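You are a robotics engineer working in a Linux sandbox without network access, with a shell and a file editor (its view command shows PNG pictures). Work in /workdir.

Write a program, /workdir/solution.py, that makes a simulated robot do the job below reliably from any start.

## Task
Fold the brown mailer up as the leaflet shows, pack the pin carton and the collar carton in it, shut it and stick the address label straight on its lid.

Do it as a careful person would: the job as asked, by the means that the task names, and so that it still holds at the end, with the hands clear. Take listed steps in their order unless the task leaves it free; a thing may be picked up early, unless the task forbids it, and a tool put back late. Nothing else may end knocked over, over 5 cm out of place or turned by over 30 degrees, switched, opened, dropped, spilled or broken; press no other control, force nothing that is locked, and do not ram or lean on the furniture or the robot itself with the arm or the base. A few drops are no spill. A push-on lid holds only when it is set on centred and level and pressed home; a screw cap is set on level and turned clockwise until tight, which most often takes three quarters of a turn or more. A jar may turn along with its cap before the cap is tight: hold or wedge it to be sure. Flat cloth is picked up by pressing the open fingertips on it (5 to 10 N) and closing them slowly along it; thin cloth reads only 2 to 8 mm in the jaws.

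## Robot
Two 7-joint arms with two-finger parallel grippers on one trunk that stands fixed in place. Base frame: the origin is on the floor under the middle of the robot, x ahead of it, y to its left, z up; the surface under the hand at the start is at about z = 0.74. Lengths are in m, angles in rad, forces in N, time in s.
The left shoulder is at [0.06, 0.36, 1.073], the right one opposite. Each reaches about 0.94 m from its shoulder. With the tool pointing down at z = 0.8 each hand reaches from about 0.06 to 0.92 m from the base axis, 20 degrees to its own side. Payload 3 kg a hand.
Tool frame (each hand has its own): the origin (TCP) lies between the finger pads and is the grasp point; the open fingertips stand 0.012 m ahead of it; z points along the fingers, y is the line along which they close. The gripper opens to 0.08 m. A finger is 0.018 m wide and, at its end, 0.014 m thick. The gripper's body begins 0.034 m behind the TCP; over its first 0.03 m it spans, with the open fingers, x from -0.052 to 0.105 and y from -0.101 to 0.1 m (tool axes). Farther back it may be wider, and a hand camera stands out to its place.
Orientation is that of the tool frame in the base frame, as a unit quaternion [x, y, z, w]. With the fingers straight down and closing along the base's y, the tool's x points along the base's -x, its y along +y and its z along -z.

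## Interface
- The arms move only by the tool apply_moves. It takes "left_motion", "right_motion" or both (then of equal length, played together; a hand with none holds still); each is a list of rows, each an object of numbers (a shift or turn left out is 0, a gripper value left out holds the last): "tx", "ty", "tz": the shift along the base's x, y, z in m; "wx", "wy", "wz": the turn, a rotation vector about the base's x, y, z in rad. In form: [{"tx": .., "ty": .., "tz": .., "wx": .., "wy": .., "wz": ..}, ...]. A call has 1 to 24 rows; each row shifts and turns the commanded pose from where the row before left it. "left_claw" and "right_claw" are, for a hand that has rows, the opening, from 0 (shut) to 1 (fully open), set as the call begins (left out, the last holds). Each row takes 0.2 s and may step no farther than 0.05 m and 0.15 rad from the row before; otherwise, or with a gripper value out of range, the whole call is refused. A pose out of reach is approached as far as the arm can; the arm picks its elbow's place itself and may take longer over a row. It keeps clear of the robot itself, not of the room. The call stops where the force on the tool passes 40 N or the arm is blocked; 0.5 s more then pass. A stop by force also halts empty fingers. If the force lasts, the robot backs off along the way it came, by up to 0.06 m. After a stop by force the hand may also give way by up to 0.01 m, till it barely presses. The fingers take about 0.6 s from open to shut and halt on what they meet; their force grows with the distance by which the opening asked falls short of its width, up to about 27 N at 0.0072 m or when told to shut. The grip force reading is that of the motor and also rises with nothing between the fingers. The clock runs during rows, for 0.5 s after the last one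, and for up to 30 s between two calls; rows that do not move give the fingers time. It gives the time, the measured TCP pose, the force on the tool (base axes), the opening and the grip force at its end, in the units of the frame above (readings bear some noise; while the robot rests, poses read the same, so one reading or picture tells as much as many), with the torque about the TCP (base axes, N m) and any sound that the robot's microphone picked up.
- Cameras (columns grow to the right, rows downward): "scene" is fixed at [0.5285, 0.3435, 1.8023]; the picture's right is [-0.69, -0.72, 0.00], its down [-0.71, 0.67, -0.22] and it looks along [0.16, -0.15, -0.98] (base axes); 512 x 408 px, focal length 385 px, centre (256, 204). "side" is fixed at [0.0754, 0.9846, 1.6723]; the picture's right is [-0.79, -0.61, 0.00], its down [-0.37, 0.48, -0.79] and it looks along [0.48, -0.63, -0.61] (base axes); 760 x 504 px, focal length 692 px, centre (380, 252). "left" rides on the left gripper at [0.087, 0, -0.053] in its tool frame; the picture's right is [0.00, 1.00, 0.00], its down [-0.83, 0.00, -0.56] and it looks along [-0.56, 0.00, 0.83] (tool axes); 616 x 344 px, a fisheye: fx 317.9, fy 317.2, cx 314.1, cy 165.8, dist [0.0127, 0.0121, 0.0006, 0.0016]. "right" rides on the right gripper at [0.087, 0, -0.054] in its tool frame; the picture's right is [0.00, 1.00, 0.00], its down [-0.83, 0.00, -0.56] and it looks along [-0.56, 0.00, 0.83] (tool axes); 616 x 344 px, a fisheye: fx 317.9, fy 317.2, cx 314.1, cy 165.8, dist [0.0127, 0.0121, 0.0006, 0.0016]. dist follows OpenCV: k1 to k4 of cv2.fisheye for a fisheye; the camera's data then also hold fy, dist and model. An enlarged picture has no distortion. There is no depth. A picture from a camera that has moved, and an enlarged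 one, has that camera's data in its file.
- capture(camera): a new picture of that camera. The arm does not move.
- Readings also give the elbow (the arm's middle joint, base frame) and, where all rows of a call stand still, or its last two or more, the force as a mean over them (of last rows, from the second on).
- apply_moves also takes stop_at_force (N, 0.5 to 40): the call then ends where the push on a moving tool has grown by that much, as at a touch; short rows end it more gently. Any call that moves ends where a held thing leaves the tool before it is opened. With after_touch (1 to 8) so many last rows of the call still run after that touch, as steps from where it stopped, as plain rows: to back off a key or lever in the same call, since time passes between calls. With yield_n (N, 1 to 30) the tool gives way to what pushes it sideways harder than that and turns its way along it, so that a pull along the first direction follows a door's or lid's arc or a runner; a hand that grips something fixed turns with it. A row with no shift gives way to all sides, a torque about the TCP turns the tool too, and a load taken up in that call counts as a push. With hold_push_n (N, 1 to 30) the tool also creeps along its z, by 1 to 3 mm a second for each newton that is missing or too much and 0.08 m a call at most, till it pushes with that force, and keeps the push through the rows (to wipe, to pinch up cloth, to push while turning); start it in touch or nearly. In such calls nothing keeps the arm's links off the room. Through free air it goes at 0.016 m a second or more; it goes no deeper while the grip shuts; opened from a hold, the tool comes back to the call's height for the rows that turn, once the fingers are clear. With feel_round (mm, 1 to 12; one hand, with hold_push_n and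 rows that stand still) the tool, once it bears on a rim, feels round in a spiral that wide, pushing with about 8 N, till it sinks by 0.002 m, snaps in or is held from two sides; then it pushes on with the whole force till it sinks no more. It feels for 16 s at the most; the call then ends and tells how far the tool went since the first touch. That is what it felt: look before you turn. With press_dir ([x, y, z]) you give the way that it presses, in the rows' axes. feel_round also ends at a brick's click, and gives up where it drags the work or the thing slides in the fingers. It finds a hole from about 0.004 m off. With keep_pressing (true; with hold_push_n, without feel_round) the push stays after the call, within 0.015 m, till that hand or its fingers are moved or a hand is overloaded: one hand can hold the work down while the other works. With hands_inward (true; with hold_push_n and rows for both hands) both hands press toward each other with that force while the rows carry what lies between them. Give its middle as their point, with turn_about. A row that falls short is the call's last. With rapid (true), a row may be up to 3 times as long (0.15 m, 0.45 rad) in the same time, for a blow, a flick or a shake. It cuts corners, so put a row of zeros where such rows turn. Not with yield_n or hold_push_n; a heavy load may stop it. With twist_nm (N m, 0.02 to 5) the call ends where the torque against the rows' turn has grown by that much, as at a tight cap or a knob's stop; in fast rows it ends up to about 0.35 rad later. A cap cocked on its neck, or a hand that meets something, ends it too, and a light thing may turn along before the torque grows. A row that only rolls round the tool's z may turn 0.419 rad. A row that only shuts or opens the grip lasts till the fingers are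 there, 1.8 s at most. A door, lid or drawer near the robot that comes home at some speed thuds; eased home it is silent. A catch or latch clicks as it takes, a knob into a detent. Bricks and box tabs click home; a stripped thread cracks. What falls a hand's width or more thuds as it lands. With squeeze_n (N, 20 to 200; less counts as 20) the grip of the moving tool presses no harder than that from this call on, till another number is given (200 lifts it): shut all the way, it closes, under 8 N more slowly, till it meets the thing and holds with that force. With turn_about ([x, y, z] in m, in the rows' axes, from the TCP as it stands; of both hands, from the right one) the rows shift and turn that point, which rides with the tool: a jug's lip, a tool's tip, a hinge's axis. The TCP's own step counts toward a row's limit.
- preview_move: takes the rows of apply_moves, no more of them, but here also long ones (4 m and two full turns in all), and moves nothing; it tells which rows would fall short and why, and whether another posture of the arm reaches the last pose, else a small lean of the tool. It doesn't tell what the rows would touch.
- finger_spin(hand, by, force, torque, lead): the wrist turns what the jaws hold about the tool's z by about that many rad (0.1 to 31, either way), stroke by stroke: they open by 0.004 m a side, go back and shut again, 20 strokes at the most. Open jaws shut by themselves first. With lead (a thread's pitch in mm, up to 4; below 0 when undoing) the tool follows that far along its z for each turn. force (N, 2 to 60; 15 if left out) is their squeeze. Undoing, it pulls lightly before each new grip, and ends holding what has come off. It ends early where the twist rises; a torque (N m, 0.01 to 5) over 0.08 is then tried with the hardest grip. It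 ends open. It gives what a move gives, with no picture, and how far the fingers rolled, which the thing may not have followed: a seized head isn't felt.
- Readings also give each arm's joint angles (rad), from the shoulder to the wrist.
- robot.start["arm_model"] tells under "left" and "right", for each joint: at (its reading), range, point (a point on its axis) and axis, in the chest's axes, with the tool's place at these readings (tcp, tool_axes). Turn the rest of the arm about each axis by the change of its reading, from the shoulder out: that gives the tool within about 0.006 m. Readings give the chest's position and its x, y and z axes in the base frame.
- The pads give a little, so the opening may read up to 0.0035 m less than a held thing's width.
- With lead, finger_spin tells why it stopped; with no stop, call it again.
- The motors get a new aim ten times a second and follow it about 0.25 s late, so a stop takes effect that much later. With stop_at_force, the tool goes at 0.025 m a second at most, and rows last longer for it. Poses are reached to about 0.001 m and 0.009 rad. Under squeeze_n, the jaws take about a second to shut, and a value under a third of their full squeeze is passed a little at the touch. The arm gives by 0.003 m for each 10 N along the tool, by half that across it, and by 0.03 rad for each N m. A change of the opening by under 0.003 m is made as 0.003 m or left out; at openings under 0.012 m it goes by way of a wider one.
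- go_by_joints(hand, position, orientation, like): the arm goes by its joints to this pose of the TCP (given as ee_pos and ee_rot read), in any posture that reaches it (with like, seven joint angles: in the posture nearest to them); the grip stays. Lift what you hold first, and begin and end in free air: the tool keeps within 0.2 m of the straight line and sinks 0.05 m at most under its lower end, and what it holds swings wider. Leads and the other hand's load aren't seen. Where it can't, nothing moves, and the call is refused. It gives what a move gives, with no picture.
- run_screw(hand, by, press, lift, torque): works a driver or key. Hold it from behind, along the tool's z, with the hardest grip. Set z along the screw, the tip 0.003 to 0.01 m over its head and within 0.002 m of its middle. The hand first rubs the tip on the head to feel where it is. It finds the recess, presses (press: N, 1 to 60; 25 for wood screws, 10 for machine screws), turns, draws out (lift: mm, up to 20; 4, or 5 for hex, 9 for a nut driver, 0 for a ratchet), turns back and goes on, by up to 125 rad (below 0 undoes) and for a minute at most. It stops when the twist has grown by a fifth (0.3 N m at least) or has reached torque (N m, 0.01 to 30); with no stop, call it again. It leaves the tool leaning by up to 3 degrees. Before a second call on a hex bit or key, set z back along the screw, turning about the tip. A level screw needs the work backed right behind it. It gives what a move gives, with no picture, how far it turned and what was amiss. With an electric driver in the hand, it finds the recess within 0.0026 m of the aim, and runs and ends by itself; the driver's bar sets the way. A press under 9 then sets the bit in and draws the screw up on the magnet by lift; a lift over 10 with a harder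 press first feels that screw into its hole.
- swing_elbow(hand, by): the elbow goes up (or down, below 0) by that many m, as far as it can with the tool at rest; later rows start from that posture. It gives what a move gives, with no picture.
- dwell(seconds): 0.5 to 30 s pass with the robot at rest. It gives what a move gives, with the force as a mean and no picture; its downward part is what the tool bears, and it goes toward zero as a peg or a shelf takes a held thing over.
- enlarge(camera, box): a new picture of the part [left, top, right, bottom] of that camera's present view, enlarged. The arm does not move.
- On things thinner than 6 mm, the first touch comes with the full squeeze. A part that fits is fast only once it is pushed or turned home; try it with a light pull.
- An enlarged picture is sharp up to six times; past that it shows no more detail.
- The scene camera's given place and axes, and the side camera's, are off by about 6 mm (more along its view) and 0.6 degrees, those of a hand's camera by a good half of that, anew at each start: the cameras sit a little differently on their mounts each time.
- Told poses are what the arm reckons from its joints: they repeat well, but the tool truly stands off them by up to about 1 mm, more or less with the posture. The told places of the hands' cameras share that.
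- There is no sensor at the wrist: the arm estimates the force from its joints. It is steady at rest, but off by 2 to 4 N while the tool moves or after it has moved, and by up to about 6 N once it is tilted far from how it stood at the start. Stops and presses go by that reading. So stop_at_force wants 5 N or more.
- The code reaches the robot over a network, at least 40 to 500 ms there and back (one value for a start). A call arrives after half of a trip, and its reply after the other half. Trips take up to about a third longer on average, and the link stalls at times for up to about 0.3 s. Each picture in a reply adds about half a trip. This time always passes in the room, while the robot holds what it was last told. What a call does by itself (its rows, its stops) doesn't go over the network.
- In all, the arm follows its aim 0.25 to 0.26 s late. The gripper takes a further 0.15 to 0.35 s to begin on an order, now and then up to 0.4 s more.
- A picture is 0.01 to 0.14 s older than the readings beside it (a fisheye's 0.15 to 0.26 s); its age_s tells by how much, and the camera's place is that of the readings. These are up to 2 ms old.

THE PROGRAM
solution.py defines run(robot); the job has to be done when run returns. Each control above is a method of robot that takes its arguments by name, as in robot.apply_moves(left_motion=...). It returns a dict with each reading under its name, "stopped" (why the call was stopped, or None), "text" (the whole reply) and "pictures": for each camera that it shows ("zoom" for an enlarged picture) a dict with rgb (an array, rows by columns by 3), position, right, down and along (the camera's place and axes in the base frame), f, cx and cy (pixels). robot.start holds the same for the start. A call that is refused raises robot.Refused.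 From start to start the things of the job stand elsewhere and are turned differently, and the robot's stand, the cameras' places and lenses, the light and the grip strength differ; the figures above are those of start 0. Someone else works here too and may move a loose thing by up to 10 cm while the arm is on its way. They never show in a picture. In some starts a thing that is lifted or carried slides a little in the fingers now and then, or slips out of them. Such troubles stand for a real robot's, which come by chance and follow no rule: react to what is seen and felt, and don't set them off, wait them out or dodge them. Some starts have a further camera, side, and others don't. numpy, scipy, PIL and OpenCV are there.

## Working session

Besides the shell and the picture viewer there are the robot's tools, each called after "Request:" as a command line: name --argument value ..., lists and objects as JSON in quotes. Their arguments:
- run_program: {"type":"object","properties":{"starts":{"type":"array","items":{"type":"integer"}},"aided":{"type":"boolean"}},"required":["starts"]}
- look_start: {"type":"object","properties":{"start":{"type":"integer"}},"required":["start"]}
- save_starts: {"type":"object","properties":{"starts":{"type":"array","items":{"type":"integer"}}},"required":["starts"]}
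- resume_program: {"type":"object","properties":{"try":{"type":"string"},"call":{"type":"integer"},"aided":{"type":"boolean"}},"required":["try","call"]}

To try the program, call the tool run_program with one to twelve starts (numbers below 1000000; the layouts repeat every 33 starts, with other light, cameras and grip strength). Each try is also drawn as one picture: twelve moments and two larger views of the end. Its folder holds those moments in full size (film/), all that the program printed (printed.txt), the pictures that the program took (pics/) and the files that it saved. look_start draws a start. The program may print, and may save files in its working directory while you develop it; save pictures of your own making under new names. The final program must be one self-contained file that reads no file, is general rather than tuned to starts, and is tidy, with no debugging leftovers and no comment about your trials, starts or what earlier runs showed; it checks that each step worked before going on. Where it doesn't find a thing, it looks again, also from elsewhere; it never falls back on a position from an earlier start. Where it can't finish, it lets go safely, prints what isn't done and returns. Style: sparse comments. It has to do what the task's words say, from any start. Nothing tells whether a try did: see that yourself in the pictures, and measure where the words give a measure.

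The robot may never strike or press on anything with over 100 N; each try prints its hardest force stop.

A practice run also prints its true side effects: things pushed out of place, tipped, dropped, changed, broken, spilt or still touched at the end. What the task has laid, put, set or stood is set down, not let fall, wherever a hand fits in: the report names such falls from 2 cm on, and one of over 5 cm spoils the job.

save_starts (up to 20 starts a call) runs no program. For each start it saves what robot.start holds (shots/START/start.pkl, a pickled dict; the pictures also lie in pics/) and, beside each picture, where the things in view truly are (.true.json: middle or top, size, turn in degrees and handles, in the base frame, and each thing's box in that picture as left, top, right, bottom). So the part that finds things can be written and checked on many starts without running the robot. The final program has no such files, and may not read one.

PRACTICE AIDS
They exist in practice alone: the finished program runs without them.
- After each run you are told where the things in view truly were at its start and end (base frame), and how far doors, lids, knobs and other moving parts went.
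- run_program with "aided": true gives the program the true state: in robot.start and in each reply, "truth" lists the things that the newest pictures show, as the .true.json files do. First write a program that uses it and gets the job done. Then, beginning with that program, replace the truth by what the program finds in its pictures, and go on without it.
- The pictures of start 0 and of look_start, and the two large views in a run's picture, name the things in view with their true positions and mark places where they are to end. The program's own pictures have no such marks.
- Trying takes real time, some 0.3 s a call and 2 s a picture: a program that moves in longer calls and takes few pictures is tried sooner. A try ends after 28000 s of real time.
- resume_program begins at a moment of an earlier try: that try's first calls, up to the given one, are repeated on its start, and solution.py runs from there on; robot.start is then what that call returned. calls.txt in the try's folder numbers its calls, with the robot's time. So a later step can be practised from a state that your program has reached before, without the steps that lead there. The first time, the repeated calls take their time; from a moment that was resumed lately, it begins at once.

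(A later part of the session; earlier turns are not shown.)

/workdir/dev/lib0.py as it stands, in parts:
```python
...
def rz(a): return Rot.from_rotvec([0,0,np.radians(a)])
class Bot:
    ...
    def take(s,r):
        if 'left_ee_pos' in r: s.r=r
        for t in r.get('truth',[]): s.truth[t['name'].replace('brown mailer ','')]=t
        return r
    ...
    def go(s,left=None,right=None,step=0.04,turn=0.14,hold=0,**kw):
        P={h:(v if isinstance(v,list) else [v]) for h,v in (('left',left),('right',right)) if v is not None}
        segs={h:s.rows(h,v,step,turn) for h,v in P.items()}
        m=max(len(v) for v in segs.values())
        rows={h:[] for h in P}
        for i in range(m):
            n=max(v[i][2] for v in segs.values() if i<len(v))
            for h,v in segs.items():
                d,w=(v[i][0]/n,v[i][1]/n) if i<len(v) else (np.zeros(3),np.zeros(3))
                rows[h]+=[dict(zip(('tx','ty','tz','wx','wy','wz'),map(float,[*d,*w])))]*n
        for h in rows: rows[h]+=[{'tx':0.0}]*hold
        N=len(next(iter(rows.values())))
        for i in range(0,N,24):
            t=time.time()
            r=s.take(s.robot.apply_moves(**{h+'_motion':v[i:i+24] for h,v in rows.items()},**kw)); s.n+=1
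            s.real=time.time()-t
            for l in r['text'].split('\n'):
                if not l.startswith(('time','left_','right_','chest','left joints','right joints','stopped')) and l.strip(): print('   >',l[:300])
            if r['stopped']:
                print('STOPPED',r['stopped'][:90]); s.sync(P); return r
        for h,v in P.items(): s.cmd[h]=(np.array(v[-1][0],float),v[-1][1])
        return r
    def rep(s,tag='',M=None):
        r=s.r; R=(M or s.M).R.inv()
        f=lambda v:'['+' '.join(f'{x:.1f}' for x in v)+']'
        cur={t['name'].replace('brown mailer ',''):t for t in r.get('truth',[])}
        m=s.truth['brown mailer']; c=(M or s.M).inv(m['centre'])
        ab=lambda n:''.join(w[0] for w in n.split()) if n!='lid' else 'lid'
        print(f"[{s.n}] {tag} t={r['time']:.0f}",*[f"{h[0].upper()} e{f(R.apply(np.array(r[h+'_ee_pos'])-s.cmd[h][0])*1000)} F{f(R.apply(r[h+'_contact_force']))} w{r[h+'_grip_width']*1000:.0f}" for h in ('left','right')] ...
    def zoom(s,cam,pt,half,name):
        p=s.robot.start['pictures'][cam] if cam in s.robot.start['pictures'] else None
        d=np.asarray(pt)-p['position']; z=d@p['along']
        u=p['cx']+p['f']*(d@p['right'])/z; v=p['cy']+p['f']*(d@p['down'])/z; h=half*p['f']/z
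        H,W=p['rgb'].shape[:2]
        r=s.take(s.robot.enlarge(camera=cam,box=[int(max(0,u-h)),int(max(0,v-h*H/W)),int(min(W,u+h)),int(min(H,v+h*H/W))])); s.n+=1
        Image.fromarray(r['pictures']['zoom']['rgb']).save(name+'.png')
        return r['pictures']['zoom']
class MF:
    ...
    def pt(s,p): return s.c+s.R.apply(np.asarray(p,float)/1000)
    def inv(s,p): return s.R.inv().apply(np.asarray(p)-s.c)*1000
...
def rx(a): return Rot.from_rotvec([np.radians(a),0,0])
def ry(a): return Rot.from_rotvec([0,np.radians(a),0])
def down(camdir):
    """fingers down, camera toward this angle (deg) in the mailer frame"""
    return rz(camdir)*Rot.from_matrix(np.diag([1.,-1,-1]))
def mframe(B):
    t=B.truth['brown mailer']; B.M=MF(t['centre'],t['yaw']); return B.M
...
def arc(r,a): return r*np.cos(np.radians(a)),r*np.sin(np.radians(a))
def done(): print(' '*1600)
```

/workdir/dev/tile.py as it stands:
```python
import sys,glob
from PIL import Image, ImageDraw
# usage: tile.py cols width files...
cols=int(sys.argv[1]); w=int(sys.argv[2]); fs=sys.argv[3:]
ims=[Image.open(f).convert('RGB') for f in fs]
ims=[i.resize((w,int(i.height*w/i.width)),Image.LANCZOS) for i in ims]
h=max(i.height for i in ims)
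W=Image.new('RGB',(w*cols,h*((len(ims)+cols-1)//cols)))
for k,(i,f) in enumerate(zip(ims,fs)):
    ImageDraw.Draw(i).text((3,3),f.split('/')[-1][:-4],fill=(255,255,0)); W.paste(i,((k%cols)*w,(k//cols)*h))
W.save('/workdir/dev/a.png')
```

```bash
cd /workdir && cat > dev/e3.py <<'E'
def nip(B,M,h,hinge,udeg,L,cam,tag,steps):
    """hinge: point (x,y); udeg: outward direction; cam=+1/-1"""
    u=rz(udeg).apply([1,0,0]); ax=np.cross(u,[0,0,1])
    Q0=down(udeg+90*cam); sg=np.sign(Q0.apply([0,1,0])@u)
    H=np.array([*hinge,0.])
    def pose(phi,w,c,z):
        Q=Rot.from_rotvec(ax*np.radians(phi))*Q0
        return M.pose(H-u*c+[0,0,z],Q,off=(0,-sg*(w/2+13),12))
    w=80; c=w+13-L-4
    B.go(**{h:pose(-2.5,w,c,40),h+'_claw':1}); 
    B.go(**{h:pose(-2.5,w,c,8)}); 
    B.go(**{h:pose(-2.5,w,c,-2)},step=0.002,hold=2); B.rep(tag+' down')
    for th in steps:
        x,z=arc(L,th); x+=c; D=np.hypot(x,z); phi=np.degrees(np.arctan2(z,x))-2.0
        wn=D-13
        kw={}
        if w>wn-2: w=min(w-3.2,wn-4); kw={h+'_claw':w/80}
        if th==0:
            B.go(**{h:pose(phi,wn,c,-2)},hold=4,**kw)
        else: B.go(**{h:pose(phi,wn,c,-2)},hold=2,turn=0.03,**kw)
        B.rep(f'{tag} th{th} phi{phi:.0f} w{wn:.0f}/{w:.0f} g{B.r[h+"_grasp_force"]}')
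    return pose,phi,wn,c
def run(robot):
    B=Bot(robot); M=mframe(B)
    B.go(left=([0.45,0.35,1.0],B.cmd['left'][1]))
    pose,phi,w,c=nip(B,M,'right',(40,-51.4),-90,62.6,1,'fw',[0,5,12,20,30,40,50])
    B.zoom('side',M.pt([0,-50,30]),0.16,'s0')
    B.go(right=pose(phi,w,c,-2),right_claw=1,hold=3); B.rep('open')
    B.go(right=pose(phi,w,c,60),hold=3); B.rep('up')
    M=mframe(B)
    pose,phi,w,c=nip(B,M,'right',(158.1,22),0,60,-1,'riw',[0,5,12,20,30,40,50])
    B.zoom('side',M.pt([150,0,30]),0.16,'s1')
    B.go(right=pose(phi,w,c,-2),right_claw=1,hold=3); B.rep('open')
    B.go(right=pose(phi,w,c,60),hold=3); B.rep('up')
E
cat dev/lib0.py dev/e3.py > solution.py
```

```text
(no output)
```

Request:
run_program --starts '[18]' --aided true

```text
start 18: the program ran to its end; ended at 46 s after 27 calls; force stops 1, the hardest at 40 N; side effects: none; picture: runs/009_start18/film.png
truly, at the start (base frame, m): brown mailer middle [0.581, -0.004, 0.741], turned -91.0 degrees; pin carton middle [0.771, 0.396, 0.75], turned -111.0 degrees; brown mailer inside top [0.585, -0.004, 0.743], turned -91.0 degrees; collar carton middle [0.664, 0.344, 0.749], turned -103.0 degrees; address label middle [0.662, -0.328, 0.815], turned -76.0 degrees; brown mailer right inner wall middle [0.578, -0.193, 0.741], turned to -0.0 degrees (shut 90.0, open 0.0); brown mailer right wall top middle [0.579, -0.159, 0.741], turned to -0.0 degrees (shut 90.0, open 0.0); brown mailer right outer wall middle [0.579, -0.124, 0.741], turned to -0.0 degrees (shut 90.0, open 0.0); brown mailer right front ear middle [0.498, -0.11, 0.741], turned to -0.0 degrees (shut 90.0, open 0.0); brown mailer left inner wall middle [0.584, 0.185, 0.741], turned to -0.0 degrees (shut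 90.0, open 0.0); brown mailer right back ear middle [0.661, -0.113, 0.741], turned to 0.0 degrees (shut 90.0, open 0.0); brown mailer left front ear middle [0.501, 0.105, 0.741], turned to -0.0 degrees (shut 90.0, open 0.0); brown mailer left wall top middle [0.584, 0.151, 0.741], turned to -0.0 degrees (shut 90.0, open 0.0); label feeder middle [0.705, -0.317, 0.777], turned -76.0 degrees; brown mailer left outer wall middle [0.583, 0.116, 0.741], turned to -0.0 degrees (shut 90.0, open 0.0); brown mailer front wall middle [0.499, -0.003, 0.741], turned to -0.0 degrees (shut 90.0, open 0.0)
truly, at the end (base frame, m): brown mailer middle [0.588, 0.002, 0.742], turned -91.0 degrees; pin carton middle [0.771, 0.396, 0.75], turned -111.0 degrees; brown mailer inside top [0.592, 0.002, 0.743], turned -91.0 degrees; collar carton middle [0.664, 0.344, 0.749], turned -103.0 degrees; address label middle [0.662, -0.328, 0.815], turned -76.0 degrees; brown mailer right wall top middle [0.586, -0.153, 0.742], turned to 1.7 degrees (shut 90.0, open 0.0); brown mailer right inner wall middle [0.586, -0.187, 0.742], turned to -0.4 degrees (shut 90.0, open 0.0); brown mailer right outer wall middle [0.587, -0.118, 0.742], turned to -0.0 degrees (shut 90.0, open 0.0); brown mailer right back ear middle [0.668, -0.107, 0.742], turned to 0.2 degrees (shut 90.0, open 0.0); brown mailer right front ear middle [0.505, -0.105, 0.742], turned to 0.1 degrees (shut 90.0, open 0.0); brown mailer right lid wing middle [0.751, -0.1, 0.742], turned to 0.0 degrees (shut 90.0, open 0.0); label feeder middle [0.705, -0.317, 0.777], turned -76.0 degrees; brown mailer back wall middle [0.671, 0.001, 0.742], turned to 0.0 degrees (shut 90.0, open 0.0); brown mailer front wall middle [0.505, 0.003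, 0.742], turned to 0.8 degrees (shut 90.0, open 0.0); brown mailer lid middle [0.752, 0.0, 0.742], turned to -0.0 degrees (shut 90.0, open 0.0); brown mailer tuck flap middle [0.83, -0.001, 0.742], turned to 0.0 degrees (shut 90.0, open 0.0)
truly, parts that move: brown mailer right inner wall turns from 90 (shut) to 0 (open) degrees: -0 at the start, -0.5 to 12.8 on the way, -0.4 at the end; brown mailer right wall top turns from 90 (shut) to 0 (open) degrees: -0 at the start, -0.1 to 12.1 on the way, 1.7 at the end; brown mailer right outer wall turns from 90 (shut) to 0 (open) degrees: -0 at the start, -0.1 to 0.2 on the way, -0 at the end; brown mailer right front ear turns from 90 (shut) to 0 (open) degrees: -0 at the start, -0 to 0.1 on the way, 0.1 at the end; brown mailer left inner wall turns from 90 (shut) to 0 (open) degrees: -0 at the start, -0 to -0 on the way, -0 at the end; brown mailer right back ear turns from 90 (shut) to 0 (open) degrees: 0 at the start, 0 to 0.2 on the way, 0.2 at the end; brown mailer left front ear turns from 90 (shut) to 0 (open) degrees: -0 at the start, -0 to 0.3 on the way, 0.3 at the end; brown mailer left wall top turns from 90 (shut) to 0 (open) degrees: -0 at the start, -0 to 0.1 on the way, 0.1 at the end
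th5 phi2 w76/72 g0.2 t=10 L e[0.9 -0.7 -0.1] F[-0.5 -0.3 1.0] w80 R e[0.6 0.2 4.4] F[1.0 -3.7 8.3] w72 M -0,3,1 0 t0 fw=4
[7] fw th12 phi6 w76/72 g0.0 t=12 L e[0.9 -0.7 -0.1] F[-0.5 -0.3 1.0] w80 R e[0.3 0.4 3.8] F[-0.4 -1.7 5.5] w71 M -1,3,1 0 t0 fw=1
[8] fw th20 phi12 w75/72 g0.2 t=14 L e[0.9 -0.7 0.0] F[-0.5 -0.4 0.5] w80 R e[0.2 0.3 3.5] F[1.4 -3.6 7.6] w71 M -1,3,1 0 t0 fw=1
[9] fw th30 phi19 w73/69 g0.1 t=16 L e[0.8 -0.7 -0.1] F[-0.2 0.3 1.2] w80 R e[0.1 1.0 3.5] F[0.9 -2.9 5.6] w67 M -1,3,1 0 t0 fw=1
[10] fw th40 phi26 w72/69 g0.1 t=18 L e[0.9 -0.8 0.0] F[-0.9 0.3 1.0] w80 R e[-0.1 -1.0 3.6] F[1.6 -6.2 9.9] w69 M -1,3,1 0 t0 fw=1
[11] fw th50 phi34 w69/65 g0.0 t=20 L e[0.9 -0.7 0.0] F[-0.9 -0.5 0.6] w80 R e[0.0 -0.2 3.5] F[0.9 -5.3 7.3] w64 M -1,3,1 0 t0 fw=1
[13] open t=23 L e[0.8 -0.8 -0.1] F[0.5 -1.4 0.2] w80 R e[-1.2 -1.8 7.1] F[-1.9 -5.1 6.1] w78 M -1,6,1 0 t0 fw=1
[14] up t=24 L e[0.9 -0.5 -0.2] F[0.2 -1.9 0.1] w80 R e[0.1 0.5 -0.2] F[-1.2 0.3 -2.4] w80 M -1,6,2 0 t0 fw=1
[17] riw down t=30 L e[0.8 -0.9 0.0] F[0.0 -1.6 1.1] w80 R e[-0.1 -1.0 6.1] F[0.4 -6.5 16.2] w80 M 0,0,2 0 t0 fw=1
[18] riw th0 phi-2 w76/72 g1.7 t=32 L e[0.8 -0.9 0.0] F[0.6 -1.1 1.4] w80 R e[1.5 -0.0 5.7] F[3.4 -5.8 13.4] w72 M -1,-0,2 0 t0 fw=1
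[19] riw th5 phi1 w76/72 g0.8 t=33 L e[0.9 -0.8 -0.1] F[0.7 -1.0 1.2] w80 R e[1.8 0.4 4.4] F[4.1 -4.8 9.4] w72 M -1,1,2 0 t0 fw=1 riw=1 rwt=2
[20] riw th12 phi6 w76/72 g0.1 t=34 L e[0.8 -0.7 -0.1] F[0.7 -1.2 1.3] w80 R e[1.4 0.3 3.6] F[4.8 -3.1 6.6] w72 M -1,1,2 0 t0 fw=1 riw=4 rwt=5
[21] riw th20 phi12 w75/72 g0.0 t=36 L e[0.9 -0.7 0.0] F[0.7 -0.3 0.4] w80 R e[1.5 0.7 3.5] F[5.7 -3.2 7.4] w71 M -2,1,2 0 t0 fw=1 riw=8 rwt=8
[22] riw th30 phi18 w73/69 g4.4 t=38 L e[0.9 -0.7 -0.1] F[0.7 -0.4 0.4] w80 R e[1.5 0.7 4.0] F[5.4 0.1 7.6] w69 M -2,-0,2 0 t0 fw=1 riw=13 rwt=12
[23] riw th40 phi25 w71/69 g0.2 t=40 L e[1.0 -0.6 -0.1] F[0.5 -0.1 1.1] w80 R e[1.0 0.5 3.4] F[5.4 1.5 9.3] w67 M -3,-0,2 0 t0 fw=1
[24] riw th50 phi32 w69/65 g0.0 t=42 L e[0.9 -0.6 -0.1] F[0.5 -0.1 -1.0] w80 R e[1.1 0.8 3.1] F[5.1 1.1 7.4] w63 M -2,-0,2 0 t0 fw=1
   > stops so far: 1, the hardest at 40 N
STOPPED stopped in row 1 (right hand): the force on the tool passed its limit at 40 N (the reading
[26] open t=44 L e[0.6 -0.6 -0.2] F[1.2 0.3 -0.7] w80 R e[0.0 0.0 0.0] F[0.2 -1.7 3.0] w80 M -5,1,2 0 t0 fw=1 rwt=2
   > stops so far: 1, the hardest at 40 N
[27] up t=46 L e[0.9 -0.5 -0.2] F[2.0 1.2 0.7] w80 R e[0.4 0.2 -0.9] F[-0.6 1.0 0.3] w80 M -5,1,2 0 t0 fw=1 rwt=2
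```

```bash
cd /workdir && cat > dev/kin.py <<'E'
import numpy as np,pickle
from scipy.spatial.transform import Rotation as Rot
S0=pickle.load(open('/workdir/shots/18/start.pkl','rb'))
CH=np.array([0,0,1.073])
def _R(a,t):
    K=np.array([[0,-a[2],a[1]],[a[2],0,-a[0]],[-a[1],a[0],0]]); return np.eye(3)+np.sin(t)*K+(1-np.cos(t))*K@K
class Arm:
    def __init__(s,h,S=S0):
        m=S['arm_model'][h]; s.h=h
        s.q0=np.array(m['at']); s.lim=np.array(m['range']); s.P=np.array(m['point'])+CH; s.A=np.array(m['axis']); s.A/=np.linalg.norm(s.A,axis=1)[:,None]
        s.tcp=np.array(m['tcp'])+CH; s.T=np.array(m['tool_axes']).T
    def fk(s,q):
        R=np.eye(3); t=np.zeros(3); P=[];A=[]
        for i in range(7):
            p=R@s.P[i]+t; a=R@s.A[i]; P.append(p);A.append(a)
            Ri=_R(a,q[i]-s.q0[i]); R=Ri@R; t=Ri@(t-p)+p
        return R@s.tcp+t,R@s.T,np.array(P),np.array(A)
    def ik(s,p,Q,q=None,n=80,null=0.0):
        q=(s.q0 if q is None else q).copy(); Rm=Q.as_matrix()
        for it in range(n):
            x,R,P,A=s.fk(q)
            e=np.r_[p-x,0.3*Rot.from_matrix(Rm@R.T).as_rotvec()]
            if np.linalg.norm(e)<2e-4: break
            J=np.vstack([np.cross(A,x-P).T,0.3*A.T])
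            free=np.ones(7,bool)
            for _ in range(3):
                Jf=J*free; dq=Jf.T@np.linalg.solve(Jf@Jf.T+1e-4*np.eye(6),e)
                bad=((q<=s.lim[:,0]+1e-9)&(dq<0))|((q>=s.lim[:,1]-1e-9)&(dq>0))
                if not bad.any(): break
                free&=~bad
            dq*=min(1,0.3/max(1e-9,np.abs(dq).max()))
            q=np.clip(q+dq,s.lim[:,0],s.lim[:,1])
        return q,np.linalg.norm(e)
    def track(s,poses,q=None):
        q=s.q0 if q is None else q; out=[]
        for p,Q in poses:
            x,R,_,_=s.fk(q); R=Rot.from_matrix(R); w=(Q*R.inv()).as_rotvec()
            n=int(max(np.linalg.norm(p-x)/0.05,np.linalg.norm(w)/0.15))+1
            for k in range(1,n+1): q,e=s.ik(x+(p-x)*k/n,Rot.from_rotvec(w*k/n)*R,q,n=20)
            out.append((q,e))
        return out
    def margin(s,q): return np.minimum(q-s.lim[:,0],s.lim[:,1]-q)
E
cat > dev/t1.py <<'E'
import sys; sys.path.insert(0,'dev')
from kin import *
from lib0 import *
for h,sg in (('left',1),('right',-1)):
    A=Arm(h)
    for az in (0,-30,-60):
      for cam in (1,-1):
        # hand pointing along azimuth az (toward the middle), closing vertical
        u=rz(az*sg).apply([1,0,0]); ax=np.cross([0,0,-1],u)
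        Q0=down(az*sg+90*cam)
        ps=[(np.array([0.47,0,0.9]),Q0)]+[(np.array([0.47,0,0.76]),Rot.from_rotvec(ax*np.radians(t))*Q0) for t in (0,30,60,75,90)]
        o=A.track(ps)
        print(h,az,cam,[f'{e*1000:.0f}' for q,e in o],o[-1][0].round(2),A.fk(o[-1][0])[2][[3,5]].round(2).tolist())
E
python3 dev/t1.py;  python3 dev/tile.py 2 600 runs/009*/s?.png
```

```text
left 0 1 ['0', '0', '0', '0', '11', '27'] [ 2.06  1.73 -0.79  1.91  1.91 -0.58 -1.44] [[-0.03, 0.07, 0.97], [0.26, 0.02, 0.7]]
left 0 -1 ['0', '0', '0', '0', '0', '27'] [ 2.06  1.73 -0.79  1.91  1.91 -0.58  1.7 ] [[-0.03, 0.07, 0.97], [0.26, 0.02, 0.7]]
left -30 1 ['0', '0', '0', '82', '72', '99'] [ 2.24  1.73 -0.85  2.35  0.89 -0.58 -0.4 ] [[-0.08, 0.08, 0.97], [0.27, 0.12, 0.79]]
left -30 -1 ['0', '0', '0', '91', '107', '111'] [ 2.16  1.73 -0.8   2.07  1.45 -0.58  2.08] [[-0.06, 0.08, 0.97], [0.25, 0.05, 0.72]]
left -60 1 ['0', '0', '0', '51', '40', '72'] [-0.76  1.73  0.83  2.31 -1.   -0.58 -2.64] [[0.32, 0.53, 0.97], [0.33, 0.19, 0.77]]
left -60 -1 ['0', '0', '0', '48', '39', '72'] [-0.76  1.73  0.83  2.31 -1.   -0.58  0.5 ] [[0.32, 0.53, 0.97], [0.33, 0.19, 0.77]]
right 0 1 ['0', '0', '0', '0', '0', '28'] [ 2.06  1.73 -0.79  1.91  1.91 -0.58  1.7 ] [[-0.03, -0.07, 0.97], [0.26, -0.02, 0.7]]
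right 0 -1 ['0', '0', '0', '0', '11', '28'] [ 2.06  1.73 -0.79  1.91  1.91 -0.58 -1.44] [[-0.03, -0.07, 0.97], [0.26, -0.02, 0.7]]
right -30 1 ['0', '0', '0', '91', '107', '111'] [ 2.16  1.73 -0.8   2.07  1.45 -0.58  2.08] [[-0.06, -0.08, 0.97], [0.25, -0.05, 0.72]]
right -30 -1 ['0', '0', '0', '78', '72', '99'] [ 2.24  1.73 -0.85  2.35  0.89 -0.58 -0.41] [[-0.08, -0.08, 0.97], [0.27, -0.12, 0.79]]
right -60 1 ['0', '0', '0', '48', '40', '72'] [-0.76  1.73  0.83  2.31 -1.   -0.58  0.5 ] [[0.32, -0.53, 0.97], [0.33, -0.19, 0.77]]
right -60 -1 ['0', '0', '0', '49', '40', '72'] [-0.76  1.73  0.83  2.31 -1.   -0.58 -2.64] [[0.32, -0.53, 0.97], [0.33, -0.19, 0.77]]
```

View /workdir/dev/a.png

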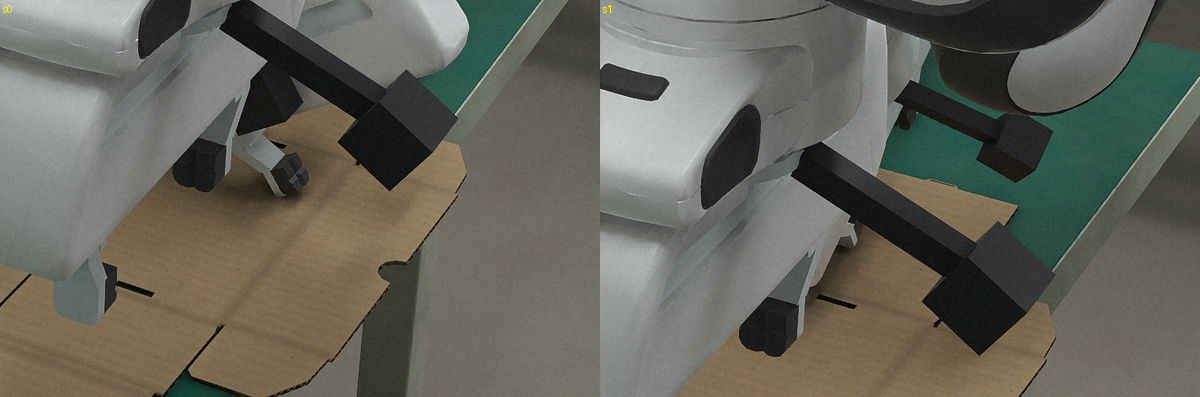

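```bash
cd /workdir && python3 - <<'E'
s=open('dev/lib0.py').read()
s=s.replace("""'left joints','right joints','stopped'))""","""'left joints','right joints','stopped','stops so far'))""")
s=s.replace("def done(): print(' '*1600)\n","""def done(): print('.\\n'*2 + ' '*3000)
def snap(B,cam,name):
    p=B.take(B.robot.capture(camera=cam))['pictures'][cam]; B.n+=1; Image.fromarray(p['rgb']).save(name+'.png'); return p
""")
open('dev/lib0.py','w').write(s)
E
cat > dev/e4.py <<'E'
def run(robot):
    B=Bot(robot); M=mframe(B)
    B.go(left=([0.45,0.35,1.0],B.cmd['left'][1]))
    Q=down(-90)
    B.go(right=M.pose([0,0,40],Q),right_claw=0)
    B.go(right=M.pose([0,0,8],Q),hold=2); B.rep('near')
    for z in (3,1,-1,-4): B.go(right=M.pose([0,0,z],Q),hold=2,step=0.002); B.rep(f'z{z}')
    for x,y in ((5,0),(20,0),(0,0),(0,15),(0,40)): B.go(right=M.pose([x,y,-4],Q),hold=2,step=0.005); B.rep(f'drag {x} {y}')
    B.go(right=M.pose([0,40,40],Q),hold=2); B.rep('up')
    M=mframe(B)
    QL=ry(-40)*down(180)
    B.go(right=M.pose([100,0,140],Q),left=M.pose([-70,0,60],QL),left_claw=0.8,right_claw=1)
    QR=rx(-4)*down(0); QR=ry(12)*rx(4)*down(0)
    off=(0,40*np.sign(QR.apply([0,1,0])@[0,-1,0]),12)
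    P=lambda y,z: M.pose([55,y,z],QR,off)
    B.go(left=M.pose([-70,0,14],QL),right=P(-122,30)); 
    B.go(left=B.cmd['left'],hold=8,hold_push_n=25,keep_pressing=True,press_dir=[0,0,-1]); B.rep('press')
    B.go(right=P(-120,6),hold=2); B.rep('near')
    for z in (3,2,1): B.go(right=P(-119,z),hold=2); B.rep(f'z{z}')
    for y in (-116,-114,-112,-110.5): B.go(right=P(y,1.5),hold=2); B.rep(f'y{y}')
    snap(B,'right','c0')
    for a in (3,6,10,15,20,30,40,50,60):
        u,v=arc(59,a)
        B.go(right=P(-51.4-u-1.5*np.sin(np.radians(a)),1.5+v),hold=2,step=0.003); B.rep(f'a {a}')
    snap(B,'right','c1')
    B.go(right=P(-135,50),hold=2,step=0.01); B.rep(f'release')
    B.go(right=P(-135,50),hold=15,step=0.01); B.rep(f'release')
    done()
E
cat dev/lib0.py dev/e4.py > solution.py
```

```text
(no output)
```

Request:
run_program --starts '[18]' --aided true

```text
start 18: the program ran to its end; ended at 57 s after 37 calls; force stops 3, the hardest at 40 N; side effects: pk box is still touched; pk box left inner is still touched; picture: runs/010_start18/film.png
truly, at the start (base frame, m): brown mailer middle [0.581, -0.004, 0.741], turned -91.0 degrees; pin carton middle [0.771, 0.396, 0.75], turned -111.0 degrees; brown mailer inside top [0.585, -0.004, 0.743], turned -91.0 degrees; collar carton middle [0.664, 0.344, 0.749], turned -103.0 degrees; address label middle [0.662, -0.328, 0.815], turned -76.0 degrees; brown mailer right inner wall middle [0.578, -0.193, 0.741], turned to -0.0 degrees (shut 90.0, open 0.0); brown mailer right wall top middle [0.579, -0.159, 0.741], turned to -0.0 degrees (shut 90.0, open 0.0); brown mailer right outer wall middle [0.579, -0.124, 0.741], turned to -0.0 degrees (shut 90.0, open 0.0); brown mailer right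 front ear middle [0.498, -0.11, 0.741], turned to -0.0 degrees (shut 90.0, open 0.0); brown mailer left inner wall middle [0.584, 0.185, 0.741], turned to -0.0 degrees (shut 90.0, open 0.0); brown mailer right back ear middle [0.661, -0.113, 0.741], turned to 0.0 degrees (shut 90.0, open 0.0); brown mailer left front ear middle [0.501, 0.105, 0.741], turned to -0.0 degrees (shut 90.0, open 0.0); brown mailer left wall top middle [0.584, 0.151, 0.741], turned to -0.0 degrees (shut 90.0, open 0.0); label feeder middle [0.705, -0.317, 0.777], turned -76.0 degrees; brown mailer left outer wall middle [0.583, 0.116, 0.741], turned to -0.0 degrees (shut 90.0, open 0.0); brown mailer front wall middle [0.499, -0.003, 0.741], turned to -0.0 degrees (shut 90.0, open 0.0)
truly, at the end (base frame, m): brown mailer middle [0.589, -0.011, 0.741], turned -90.0 degrees; pin carton middle [0.771, 0.396, 0.75], turned -111.0 degrees; brown mailer inside top [0.593, -0.011, 0.743], turned -90.0 degrees; collar carton middle [0.664, 0.344, 0.749], turned -103.0 degrees; address label middle [0.662, -0.328, 0.815], turned -76.0 degrees; brown mailer left outer wall middle [0.589, 0.109, 0.741], turned to -0.0 degrees (shut 90.0, open 0.0); brown mailer left wall top middle [0.59, 0.144, 0.741], turned to -0.4 degrees (shut 90.0, open 0.0); brown mailer right front ear middle [0.507, -0.118, 0.742], turned to 0.0 degrees (shut 90.0, open 0.0); brown mailer front wall middle [0.506, -0.01, 0.742], turned to 1.2 degrees (shut 90.0, open 0.0); brown mailer left back ear middle [0.671, 0.096, 0.742], turned to 0.0 degrees (shut 90.0, open 0.0); brown mailer left front ear middle [0.508, 0.097, 0.742], turned to 0.0 degrees (shut 90.0, open 0.0); brown mailer back wall middle [0.672, -0.011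, 0.742], turned to -0.0 degrees (shut 90.0, open 0.0); brown mailer left inner wall middle [0.59, 0.178, 0.741], turned to 0.5 degrees (shut 90.0, open 0.0); brown mailer right outer wall middle [0.588, -0.131, 0.742], turned to 0.0 degrees (shut 90.0, open 0.0); brown mailer right wall top middle [0.588, -0.166, 0.742], turned to -0.0 degrees (shut 90.0, open 0.0); brown mailer left lid wing middle [0.754, 0.089, 0.742], turned to 0.0 degrees (shut 90.0, open 0.0)
truly, parts that move: brown mailer right inner wall turns from 90 (shut) to 0 (open) degrees: -0 at the start, -0 to -0 on the way, -0 at the end; brown mailer right wall top turns from 90 (shut) to 0 (open) degrees: -0 at the start, -0 to -0 on the way, -0 at the end; brown mailer right outer wall turns from 90 (shut) to 0 (open) degrees: -0 at the start, -0 to 0.1 on the way, 0 at the end; brown mailer right front ear turns from 90 (shut) to 0 (open) degrees: -0 at the start, -0 to -0 on the way, 0 at the end; brown mailer left inner wall turns from 90 (shut) to 0 (open) degrees: -0 at the start, -0 to 0.5 on the way, 0.5 at the end; brown mailer right back ear turns from 90 (shut) to 0 (open) degrees: 0 at the start, 0 to 0 on the way, 0 at the end; brown mailer left front ear turns from 90 (shut) to 0 (open) degrees: -0 at the start, -0 to -0 on the way, 0 at the end; brown mailer left wall top turns from 90 (shut) to 0 (open) degrees: -0 at the start, -0.4 to -0 on the way, -0.4 at the end
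```

```bash
cd /workdir; cat > dev/last.sh <<'E'
ls -d /workdir/runs/* | tail -1
E
chmod +x dev/last.sh; d=$(dev/last.sh); grep -v '^[ .]*$' $d/printed.txt; python3 dev/tile.py 2 616 $d/c?.png
```

```text
[3] near t=5 L e[0.6 -0.3 -0.2] F[-0.2 -1.1 -0.9] w80 R e[0.0 -0.7 -0.3] F[-0.4 -0.4 -0.5] w0 M 0,0,1 0 t0 
[4] z3 t=6 L e[0.5 -0.3 -0.2] F[-0.3 -1.1 -1.0] w80 R e[0.0 -0.6 0.4] F[-0.1 -0.6 0.9] w0 M 0,0,1 0 t0 
[5] z1 t=8 L e[0.5 -0.4 -0.1] F[-0.4 -1.2 -1.0] w80 R e[0.0 -0.6 2.3] F[0.9 -1.7 4.7] w0 M 0,0,1 0 t0 
[6] z-1 t=9 L e[0.5 -0.5 -0.1] F[-0.3 -1.2 -0.9] w80 R e[-0.1 -0.6 4.2] F[2.3 -3.5 9.0] w0 M 0,0,1 0 t0 
[7] z-4 t=10 L e[0.5 -0.7 0.0] F[-0.3 -1.2 -1.0] w80 R e[-0.1 -0.6 7.2] F[4.2 -5.9 15.5] w0 M 0,0,1 0 t0 
[8] drag 5 0 t=11 L e[0.3 -0.6 -0.1] F[-0.3 -1.1 -1.0] w80 R e[-4.9 -0.5 7.2] F[-7.9 -3.1 12.2] w0 M 0,0,1 0 t0 
[9] drag 20 0 t=13 L e[0.4 -0.5 -0.1] F[-0.2 -1.1 -1.0] w80 R e[-4.9 -0.1 7.2] F[-8.0 -2.8 10.4] w0 M 10,1,1 1 t0 
STOPPED stopped in row 3 (right hand): the force on the tool passed its limit at 40 N (the reading
[10] drag 0 0 t=14 L e[0.4 -0.3 -0.2] F[1.4 0.1 -0.6] w80 R e[0.0 0.0 0.0] F[-0.6 -1.0 -1.3] w0 M 10,1,1 1 t0 
STOPPED stopped in row 5 (right hand): the force on the tool passed its limit at 40 N (the reading
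[11] drag 0 15 t=15 L e[0.4 -0.3 -0.2] F[1.4 0.5 0.3] w80 R e[0.0 0.0 0.0] F[1.9 -1.5 -0.4] w0 M 7,4,1 1 t0 
STOPPED stopped in row 5 (right hand): the force on the tool passed its limit at 40 N (the reading
[12] drag 0 40 t=17 L e[0.4 -0.3 -0.2] F[0.4 0.5 -0.3] w80 R e[0.0 0.0 0.0] F[-0.3 -1.7 0.0] w0 M 7,7,1 0 t0 
[13] up t=18 L e[0.5 -0.3 -0.2] F[0.7 -0.1 0.0] w80 R e[0.0 0.0 0.0] F[-1.6 -1.1 -0.7] w0 M 7,7,1 0 t0 
[16] press t=27 L e[2.1 0.8 -4.9] F[2.4 -5.6 24.8] w64 R e[-0.2 -0.9 -0.0] F[0.9 -1.7 -0.5] w80 M 0,0,1 0 t0 
[17] near t=28 L e[2.1 0.8 -4.9] F[2.7 -5.1 24.1] w64 R e[0.5 -1.0 0.4] F[-0.4 -0.6 -1.2] w80 M 0,0,1 0 t0 
[18] z3 t=29 L e[2.0 0.8 -4.9] F[2.2 -5.4 24.8] w64 R e[-0.1 -0.3 -0.2] F[-0.1 -0.7 -0.4] w80 M 0,0,1 0 t0 
[19] z2 t=30 L e[2.0 0.8 -4.9] F[2.5 -5.3 24.8] w64 R e[0.1 -0.9 0.3] F[-0.7 -0.8 0.7] w80 M 0,0,1 0 t0 
[20] z1 t=31 L e[2.0 0.9 -4.9] F[2.3 -5.4 24.7] w64 R e[-0.3 -0.3 0.5] F[-1.0 -1.3 1.0] w80 M 0,0,1 0 t0 
[21] y-116 t=32 L e[2.0 0.9 -4.9] F[2.4 -5.2 24.8] w64 R e[-0.3 -0.4 0.2] F[-0.4 -3.0 0.5] w80 M 0,0,1 0 t0 
[22] y-114 t=34 L e[2.0 0.9 -4.9] F[2.3 -5.2 24.6] w64 R e[0.3 -0.6 0.6] F[-0.4 -3.7 0.1] w80 M 0,0,1 0 t0 
[23] y-112 t=35 L e[2.0 1.0 -4.9] F[2.4 -5.0 24.5] w64 R e[0.2 -2.0 -0.1] F[-0.7 -5.6 -0.8] w80 M 0,0,1 0 t0 
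[24] y-110.5 t=36 L e[2.0 1.3 -4.9] F[2.6 -3.7 24.5] w64 R e[0.3 -2.7 -0.5] F[0.6 -6.8 -0.3] w80 M 0,0,1 1 t0 
[26] a 3 t=38 L e[1.9 1.5 -4.8] F[2.8 -3.0 24.3] w64 R e[0.1 -1.8 -0.4] F[-0.8 -5.5 -1.9] w80 M -0,1,1 1 t0 fw=1
[27] a 6 t=39 L e[1.9 1.5 -4.8] F[2.7 -3.1 24.4] w64 R e[0.1 -0.6 -0.0] F[-0.1 -2.1 -2.0] w80 M -0,1,1 1 t0 fw=1
[28] a 10 t=40 L e[1.9 1.5 -4.8] F[2.7 -3.3 24.4] w64 R e[0.7 -0.2 -0.7] F[-0.7 -0.9 -1.9] w80 M -0,1,1 1 t0 fw=1
[29] a 15 t=42 L e[1.9 1.5 -4.8] F[2.8 -3.2 24.3] w64 R e[0.4 -0.1 -0.5] F[0.1 -1.1 -2.0] w80 M -0,1,1 1 t0 fw=1
[30] a 20 t=43 L e[1.9 1.5 -4.8] F[2.7 -3.2 24.4] w64 R e[-0.5 -0.2 -0.3] F[0.4 -2.1 -2.1] w80 M -0,1,1 1 t0 fw=1
[31] a 30 t=45 L e[1.8 1.5 -4.8] F[2.6 -3.2 24.5] w64 R e[0.1 -0.2 -0.0] F[-0.5 -2.5 -1.5] w80 M -0,1,1 1 t0 fw=1
[32] a 40 t=47 L e[1.8 1.5 -4.8] F[2.5 -3.4 25.0] w64 R e[0.2 -0.4 -0.3] F[0.3 -1.3 -1.4] w80 M -0,1,1 1 t0 fw=1
[33] a 50 t=48 L e[1.8 1.5 -4.8] F[2.5 -3.2 24.5] w64 R e[-0.3 -0.4 -0.3] F[-0.3 -1.9 -1.0] w80 M -0,1,1 1 t0 fw=1
[34] a 60 t=50 L e[1.8 1.5 -4.8] F[2.5 -3.2 24.5] w64 R e[-0.6 -0.8 -0.2] F[-0.5 -2.6 -2.5] w80 M -0,1,1 1 t0 fw=1
[36] release t=53 L e[1.8 1.4 -4.8] F[2.4 -3.3 24.8] w64 R e[-0.9 -0.5 0.4] F[-0.1 0.3 -0.4] w80 M -0,1,1 1 t0 fw=1
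[37] release t=56 L e[1.8 1.5 -4.8] F[2.5 -3.1 24.5] w64 R e[-0.9 -0.5 0.3] F[-0.1 0.3 -0.4] w80 M -0,1,1 1 t0 fw=1
```

View /workdir/dev/a.png

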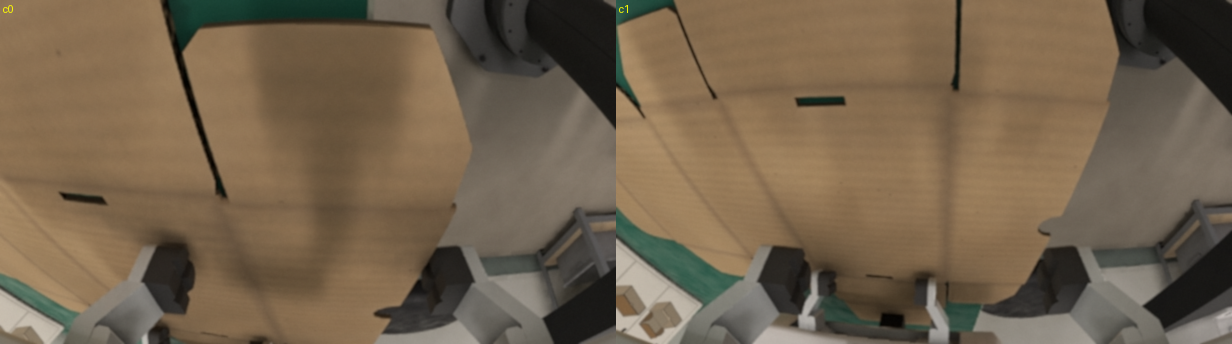

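```bash
cd /workdir && cat > dev/e5.py <<'E'
def run(robot):
    B=Bot(robot); M=mframe(B)
    QH=rx(-35)*down(90)
    def P(y,z,lean): return M.pose([0,y,z],rx(lean)*down(-90),(-9,0,12))
    B.go(right=M.pose([0,25,60],QH),left=P(-125,60,0),left_claw=0.6,right_claw=0.6); B.rep('above')
    B.go(right=M.pose([0,25,14],QH),left=P(-120,8,0))
    B.go(right=B.cmd['right'],hold=8,hold_push_n=25,keep_pressing=True,press_dir=[0,0,-1]); B.rep('press')
    for k,(ov,l0) in enumerate([(5,0),(8,0)]):
        M=mframe(B)
        B.go(left=P(-120,8,0))
        B.go(left=P(-118,-0.3,l0),step=0.004,hold=2); B.rep('table')
        B.go(left=P(-114+ov,-0.3,l0),step=0.003,hold=2); B.rep('push')
        for a in (4,8,15,25,35,45,60):
            u,v=arc(62.6-ov,a); s,c=np.sin(np.radians(a)),np.cos(np.radians(a))
            lean=min(max(l0,(a-8)*1.2),30)
            B.go(left=P(-51.4-u-1.5*s,v-0.3*c+0*s,lean),hold=2,step=0.003,turn=0.05); B.rep(f'a {a}')
            if B.truth['front wall']['now']<2: break
        if B.truth['front wall']['now']>30:
            B.zoom('side',M.pt([0,-50,30]),0.16,'s0')
        B.go(left=P(-135,max(v,20),lean),hold=2,step=0.01); B.rep(f'release')
        if B.truth['front wall']['now']>10:
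            B.go(left=B.cmd['left'],hold=20); B.rep('later'); break
    done()
E
cat dev/lib0.py dev/e5.py > solution.py; cat > dev/show.sh <<'E'
d=$(/workdir/dev/last.sh); grep -v '^[ .]*$' $d/printed.txt | cut -c1-260
E
chmod +x dev/show.sh
```

```text
(no output)
```

Request:
run_program --starts '[20]' --aided true

```text
start 20: the program ran to its end; ended at 22 s after 13 calls; force stops 2, the hardest at 40 N; side effects: pk box is still touched; picture: runs/011_start20/film.png
truly, at the start (base frame, m): brown mailer middle [0.579, 0.04, 0.741], turned -162.0 degrees; pin carton middle [0.508, 0.348, 0.75], turned -19.0 degrees; brown mailer inside top [0.581, 0.036, 0.743], turned -162.0 degrees; collar carton middle [0.666, 0.304, 0.749], turned 103.0 degrees; address label middle [0.598, -0.353, 0.815], turned -55.0 degrees; brown mailer right lid wing middle [0.536, -0.148, 0.741], turned to 0.0 degrees (shut 90.0, open 0.0); brown mailer right back ear middle [0.503, -0.071, 0.741], turned to 0.0 degrees (shut 90.0, open 0.0); brown mailer lid middle [0.631, -0.116, 0.741], turned to -0.0 degrees (shut 90.0, open 0.0); brown mailer back wall middle [0.605, -0.039, 0.741], turned to -0.0 degrees (shut 90.0, open 0.0); brown mailer tuck flap middle [0.655, -0.19, 0.741], turned to -0.0 degrees (shut 90.0, open 0.0); brown mailer right outer wall middle [0.465, 0.002, 0.741], turned to -0.0 degrees (shut 90.0, open 0.0); brown mailer right wall top middle [0.432, -0.009, 0.741], turned to -0.0 degrees (shut 90.0, open 0.0); brown mailer right inner wall middle [0.4, -0.019, 0.741], turned to -0.0 degrees (shut 90.0, open 0.0); label feeder middle [0.634, -0.327, 0.777], turned -55.0 degrees; brown mailer left lid wing middle [0.726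, -0.085, 0.741], turned to 0.0 degrees (shut 90.0, open 0.0); brown mailer front wall middle [0.553, 0.118, 0.741], turned to 0.0 degrees (shut 90.0, open 0.0)
truly, at the end (base frame, m): brown mailer middle [0.585, 0.028, 0.741], turned -161.0 degrees; pin carton middle [0.508, 0.348, 0.75], turned -19.0 degrees; brown mailer inside top [0.586, 0.024, 0.743], turned -161.0 degrees; collar carton middle [0.666, 0.304, 0.749], turned 103.0 degrees; address label middle [0.598, -0.353, 0.815], turned -55.0 degrees; brown mailer back wall middle [0.612, -0.051, 0.741], turned to -0.0 degrees (shut 90.0, open 0.0); brown mailer front wall middle [0.558, 0.106, 0.742], turned to 0.6 degrees (shut 90.0, open 0.0); brown mailer right outer wall middle [0.471, -0.011, 0.742], turned to 0.0 degrees (shut 90.0, open 0.0); brown mailer right back ear middle [0.51, -0.084, 0.742], turned to 0.0 degrees (shut 90.0, open 0.0); brown mailer left outer wall middle [0.698, 0.066, 0.741], turned to -0.0 degrees (shut 90.0, open 0.0); brown mailer left back ear middle [0.713, -0.015, 0.742], turned to 0.0 degrees (shut 90.0, open 0.0); brown mailer right front ear middle [0.457, 0.07, 0.742], turned to 0.0 degrees (shut 90.0, open 0.0); brown mailer left front ear middle [0.66, 0.14, 0.742], turned to 0.0 degrees (shut 90.0, open 0.0); brown mailer lid middle [0.638, -0.128, 0.741], turned to 0.0 degrees (shut 90.0, open 0.0); brown mailer right wall top middle [0.438, -0.023, 0.742], turned to 0.0 degrees (shut 90.0, open 0.0); brown mailer left wall top middle [0.731, 0.078, 0.741], turned to 0.0 degrees (shut 90.0, open 0.0)
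truly, parts that move: brown mailer right lid wing turns from 90 (shut) to 0 (open) degrees: 0 at the start, 0 to 0 on the way, 0 at the end; brown mailer right back ear turns from 90 (shut) to 0 (open) degrees: 0 at the start, 0 to 0 on the way, 0 at the end; brown mailer lid turns from 90 (shut) to 0 (open) degrees: -0 at the start, -0 to -0 on the way, 0 at the end; brown mailer back wall turns from 90 (shut) to 0 (open) degrees: -0 at the start, -0 to 0.3 on the way, -0 at the end; brown mailer tuck flap turns from 90 (shut) to 0 (open) degrees: -0 at the start, -0 to -0 on the way, -0 at the end; brown mailer right outer wall turns from 90 (shut) to 0 (open) degrees: -0 at the start, -0 to -0 on the way, 0 at the end; brown mailer right wall top turns from 90 (shut) to 0 (open) degrees: -0 at the start, -0 to -0 on the way, 0 at the end; brown mailer right inner wall turns from 90 (shut) to 0 (open) degrees: -0 at the start, -0 to -0 on the way, -0 at the end
```

```bash
cd /workdir; dev/show.sh
```

```text
[1] above t=3 L e[0.8 -0.2 0.2] F[0.4 -0.2 -0.3] w48 R e[0.3 -0.2 1.0] F[-1.6 0.3 0.0] w48 M 0,0,1 0 t0 
[3] press t=7 L e[0.9 -0.2 -0.4] F[0.5 0.0 0.3] w48 R e[-0.1 -0.4 -6.2] F[7.5 0.8 23.9] w48 M 0,0,1 0 t0 
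STOPPED stopped in row 5 (left hand): the force on the tool passed its limit at 40 N (the readings
[5] table t=9 L e[0.0 0.0 0.0] F[0.7 -1.4 1.1] w48 R e[-0.1 0.0 -5.8] F[0.2 1.6 2.5] w48 M 0,0,1 0 t0 
[6] push t=11 L e[-0.5 -1.5 0.4] F[0.6 -5.2 4.4] w48 R e[-0.1 -0.2 -5.7] F[-0.8 1.5 0.9] w48 M -1,4,2 0 t0 
[7] a 4 t=12 L e[-0.1 -0.3 -0.6] F[0.7 -2.2 -1.5] w48 R e[-0.3 0.2 -5.7] F[0.1 1.5 2.5] w48 M -0,5,2 1 t0 fw=2
[8] release t=14 L e[-0.4 0.4 -0.3] F[0.4 1.3 1.0] w48 R e[-0.3 0.2 -5.8] F[-0.2 0.9 2.7] w48 M -0,5,1 1 t0 fw=1
[10] table t=17 L e[-0.6 -0.3 0.8] F[0.9 -0.5 2.1] w48 R e[-0.5 0.0 -5.8] F[0.9 1.9 3.1] w48 M 0,0,1 0 t0 fw=1
STOPPED stopped in row 6 (left hand): the force on the tool passed its limit at 40 N (the readings
[11] push t=19 L e[0.0 0.0 0.0] F[0.2 -0.4 0.5] w48 R e[-0.4 0.8 -5.4] F[-0.8 -0.1 -0.3] w48 M -1,7,1 0 t0 
[12] a 4 t=20 L e[-1.0 -0.5 0.1] F[0.6 -1.1 -1.6] w48 R e[-0.7 0.9 -5.4] F[-0.6 0.3 -0.8] w48 M -2,8,1 0 t0 
[13] release t=22 L e[-0.4 -0.7 -0.5] F[0.3 1.5 -0.1] w48 R e[-0.7 0.9 -5.4] F[-0.4 0.3 -0.7] w48 M -2,8,1 0 t0 
```

```bash
cd /workdir && sed -i "s/r\['stopped'\]\[:90\]/r['stopped'][:400] if 'limit' in r['stopped'] else r['stopped'][:60]/" dev/lib0.py && cat > dev/e5.py <<'E'
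def run(robot):
    B=Bot(robot); M=mframe(B)
    QH=rx(-35)*down(90)
    def P(y,z,lean): return M.pose([0,y,z],rx(lean)*down(-90),(-9,0,12))
    B.go(right=M.pose([0,25,60],QH),left=P(-125,60,0),left_claw=0.6,right_claw=0.6); B.rep('above')
    B.go(right=M.pose([0,25,14],QH),left=P(-120,8,0))
    B.go(right=B.cmd['right'],hold=10,hold_push_n=25,keep_pressing=True,press_dir=[0,0,-1]); B.rep('press')
    for k,(ov,l0) in enumerate([(5,0),(9,0)]):
        M=mframe(B)
        B.go(left=P(-118,4,0))
        B.go(left=P(-118,-1,l0),step=0.0008,hold=2); B.rep('table')
        B.go(left=P(-118,0.6,l0),step=0.0008,hold=2); B.rep('off')
        B.go(left=P(-114+ov,0.6,l0),step=0.001,hold=2); B.rep('push')
        for a in (4,8,15,25,35,45,60):
            u,v=arc(62.6-ov,a); s,c=np.sin(np.radians(a)),np.cos(np.radians(a))
            lean=min(max(l0,(a-8)*1.2),30)
            B.go(left=P(-51.4-u-1.5*s,v+0.6,lean),hold=2,step=0.003,turn=0.05); B.rep(f'a {a}')
            if B.truth['front wall']['now']<2: break
        if B.truth['front wall']['now']>30:
            B.zoom('side',M.pt([0,-50,30]),0.16,'s0')
        B.go(left=P(-135,max(v,20),lean),hold=2,step=0.01); B.rep(f'release')
        if B.truth['front wall']['now']>10:
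            B.go(left=B.cmd['left'],hold=20); B.rep('later'); break
E
cat dev/lib0.py dev/e5.py > solution.py
```

```text
(no output)
```

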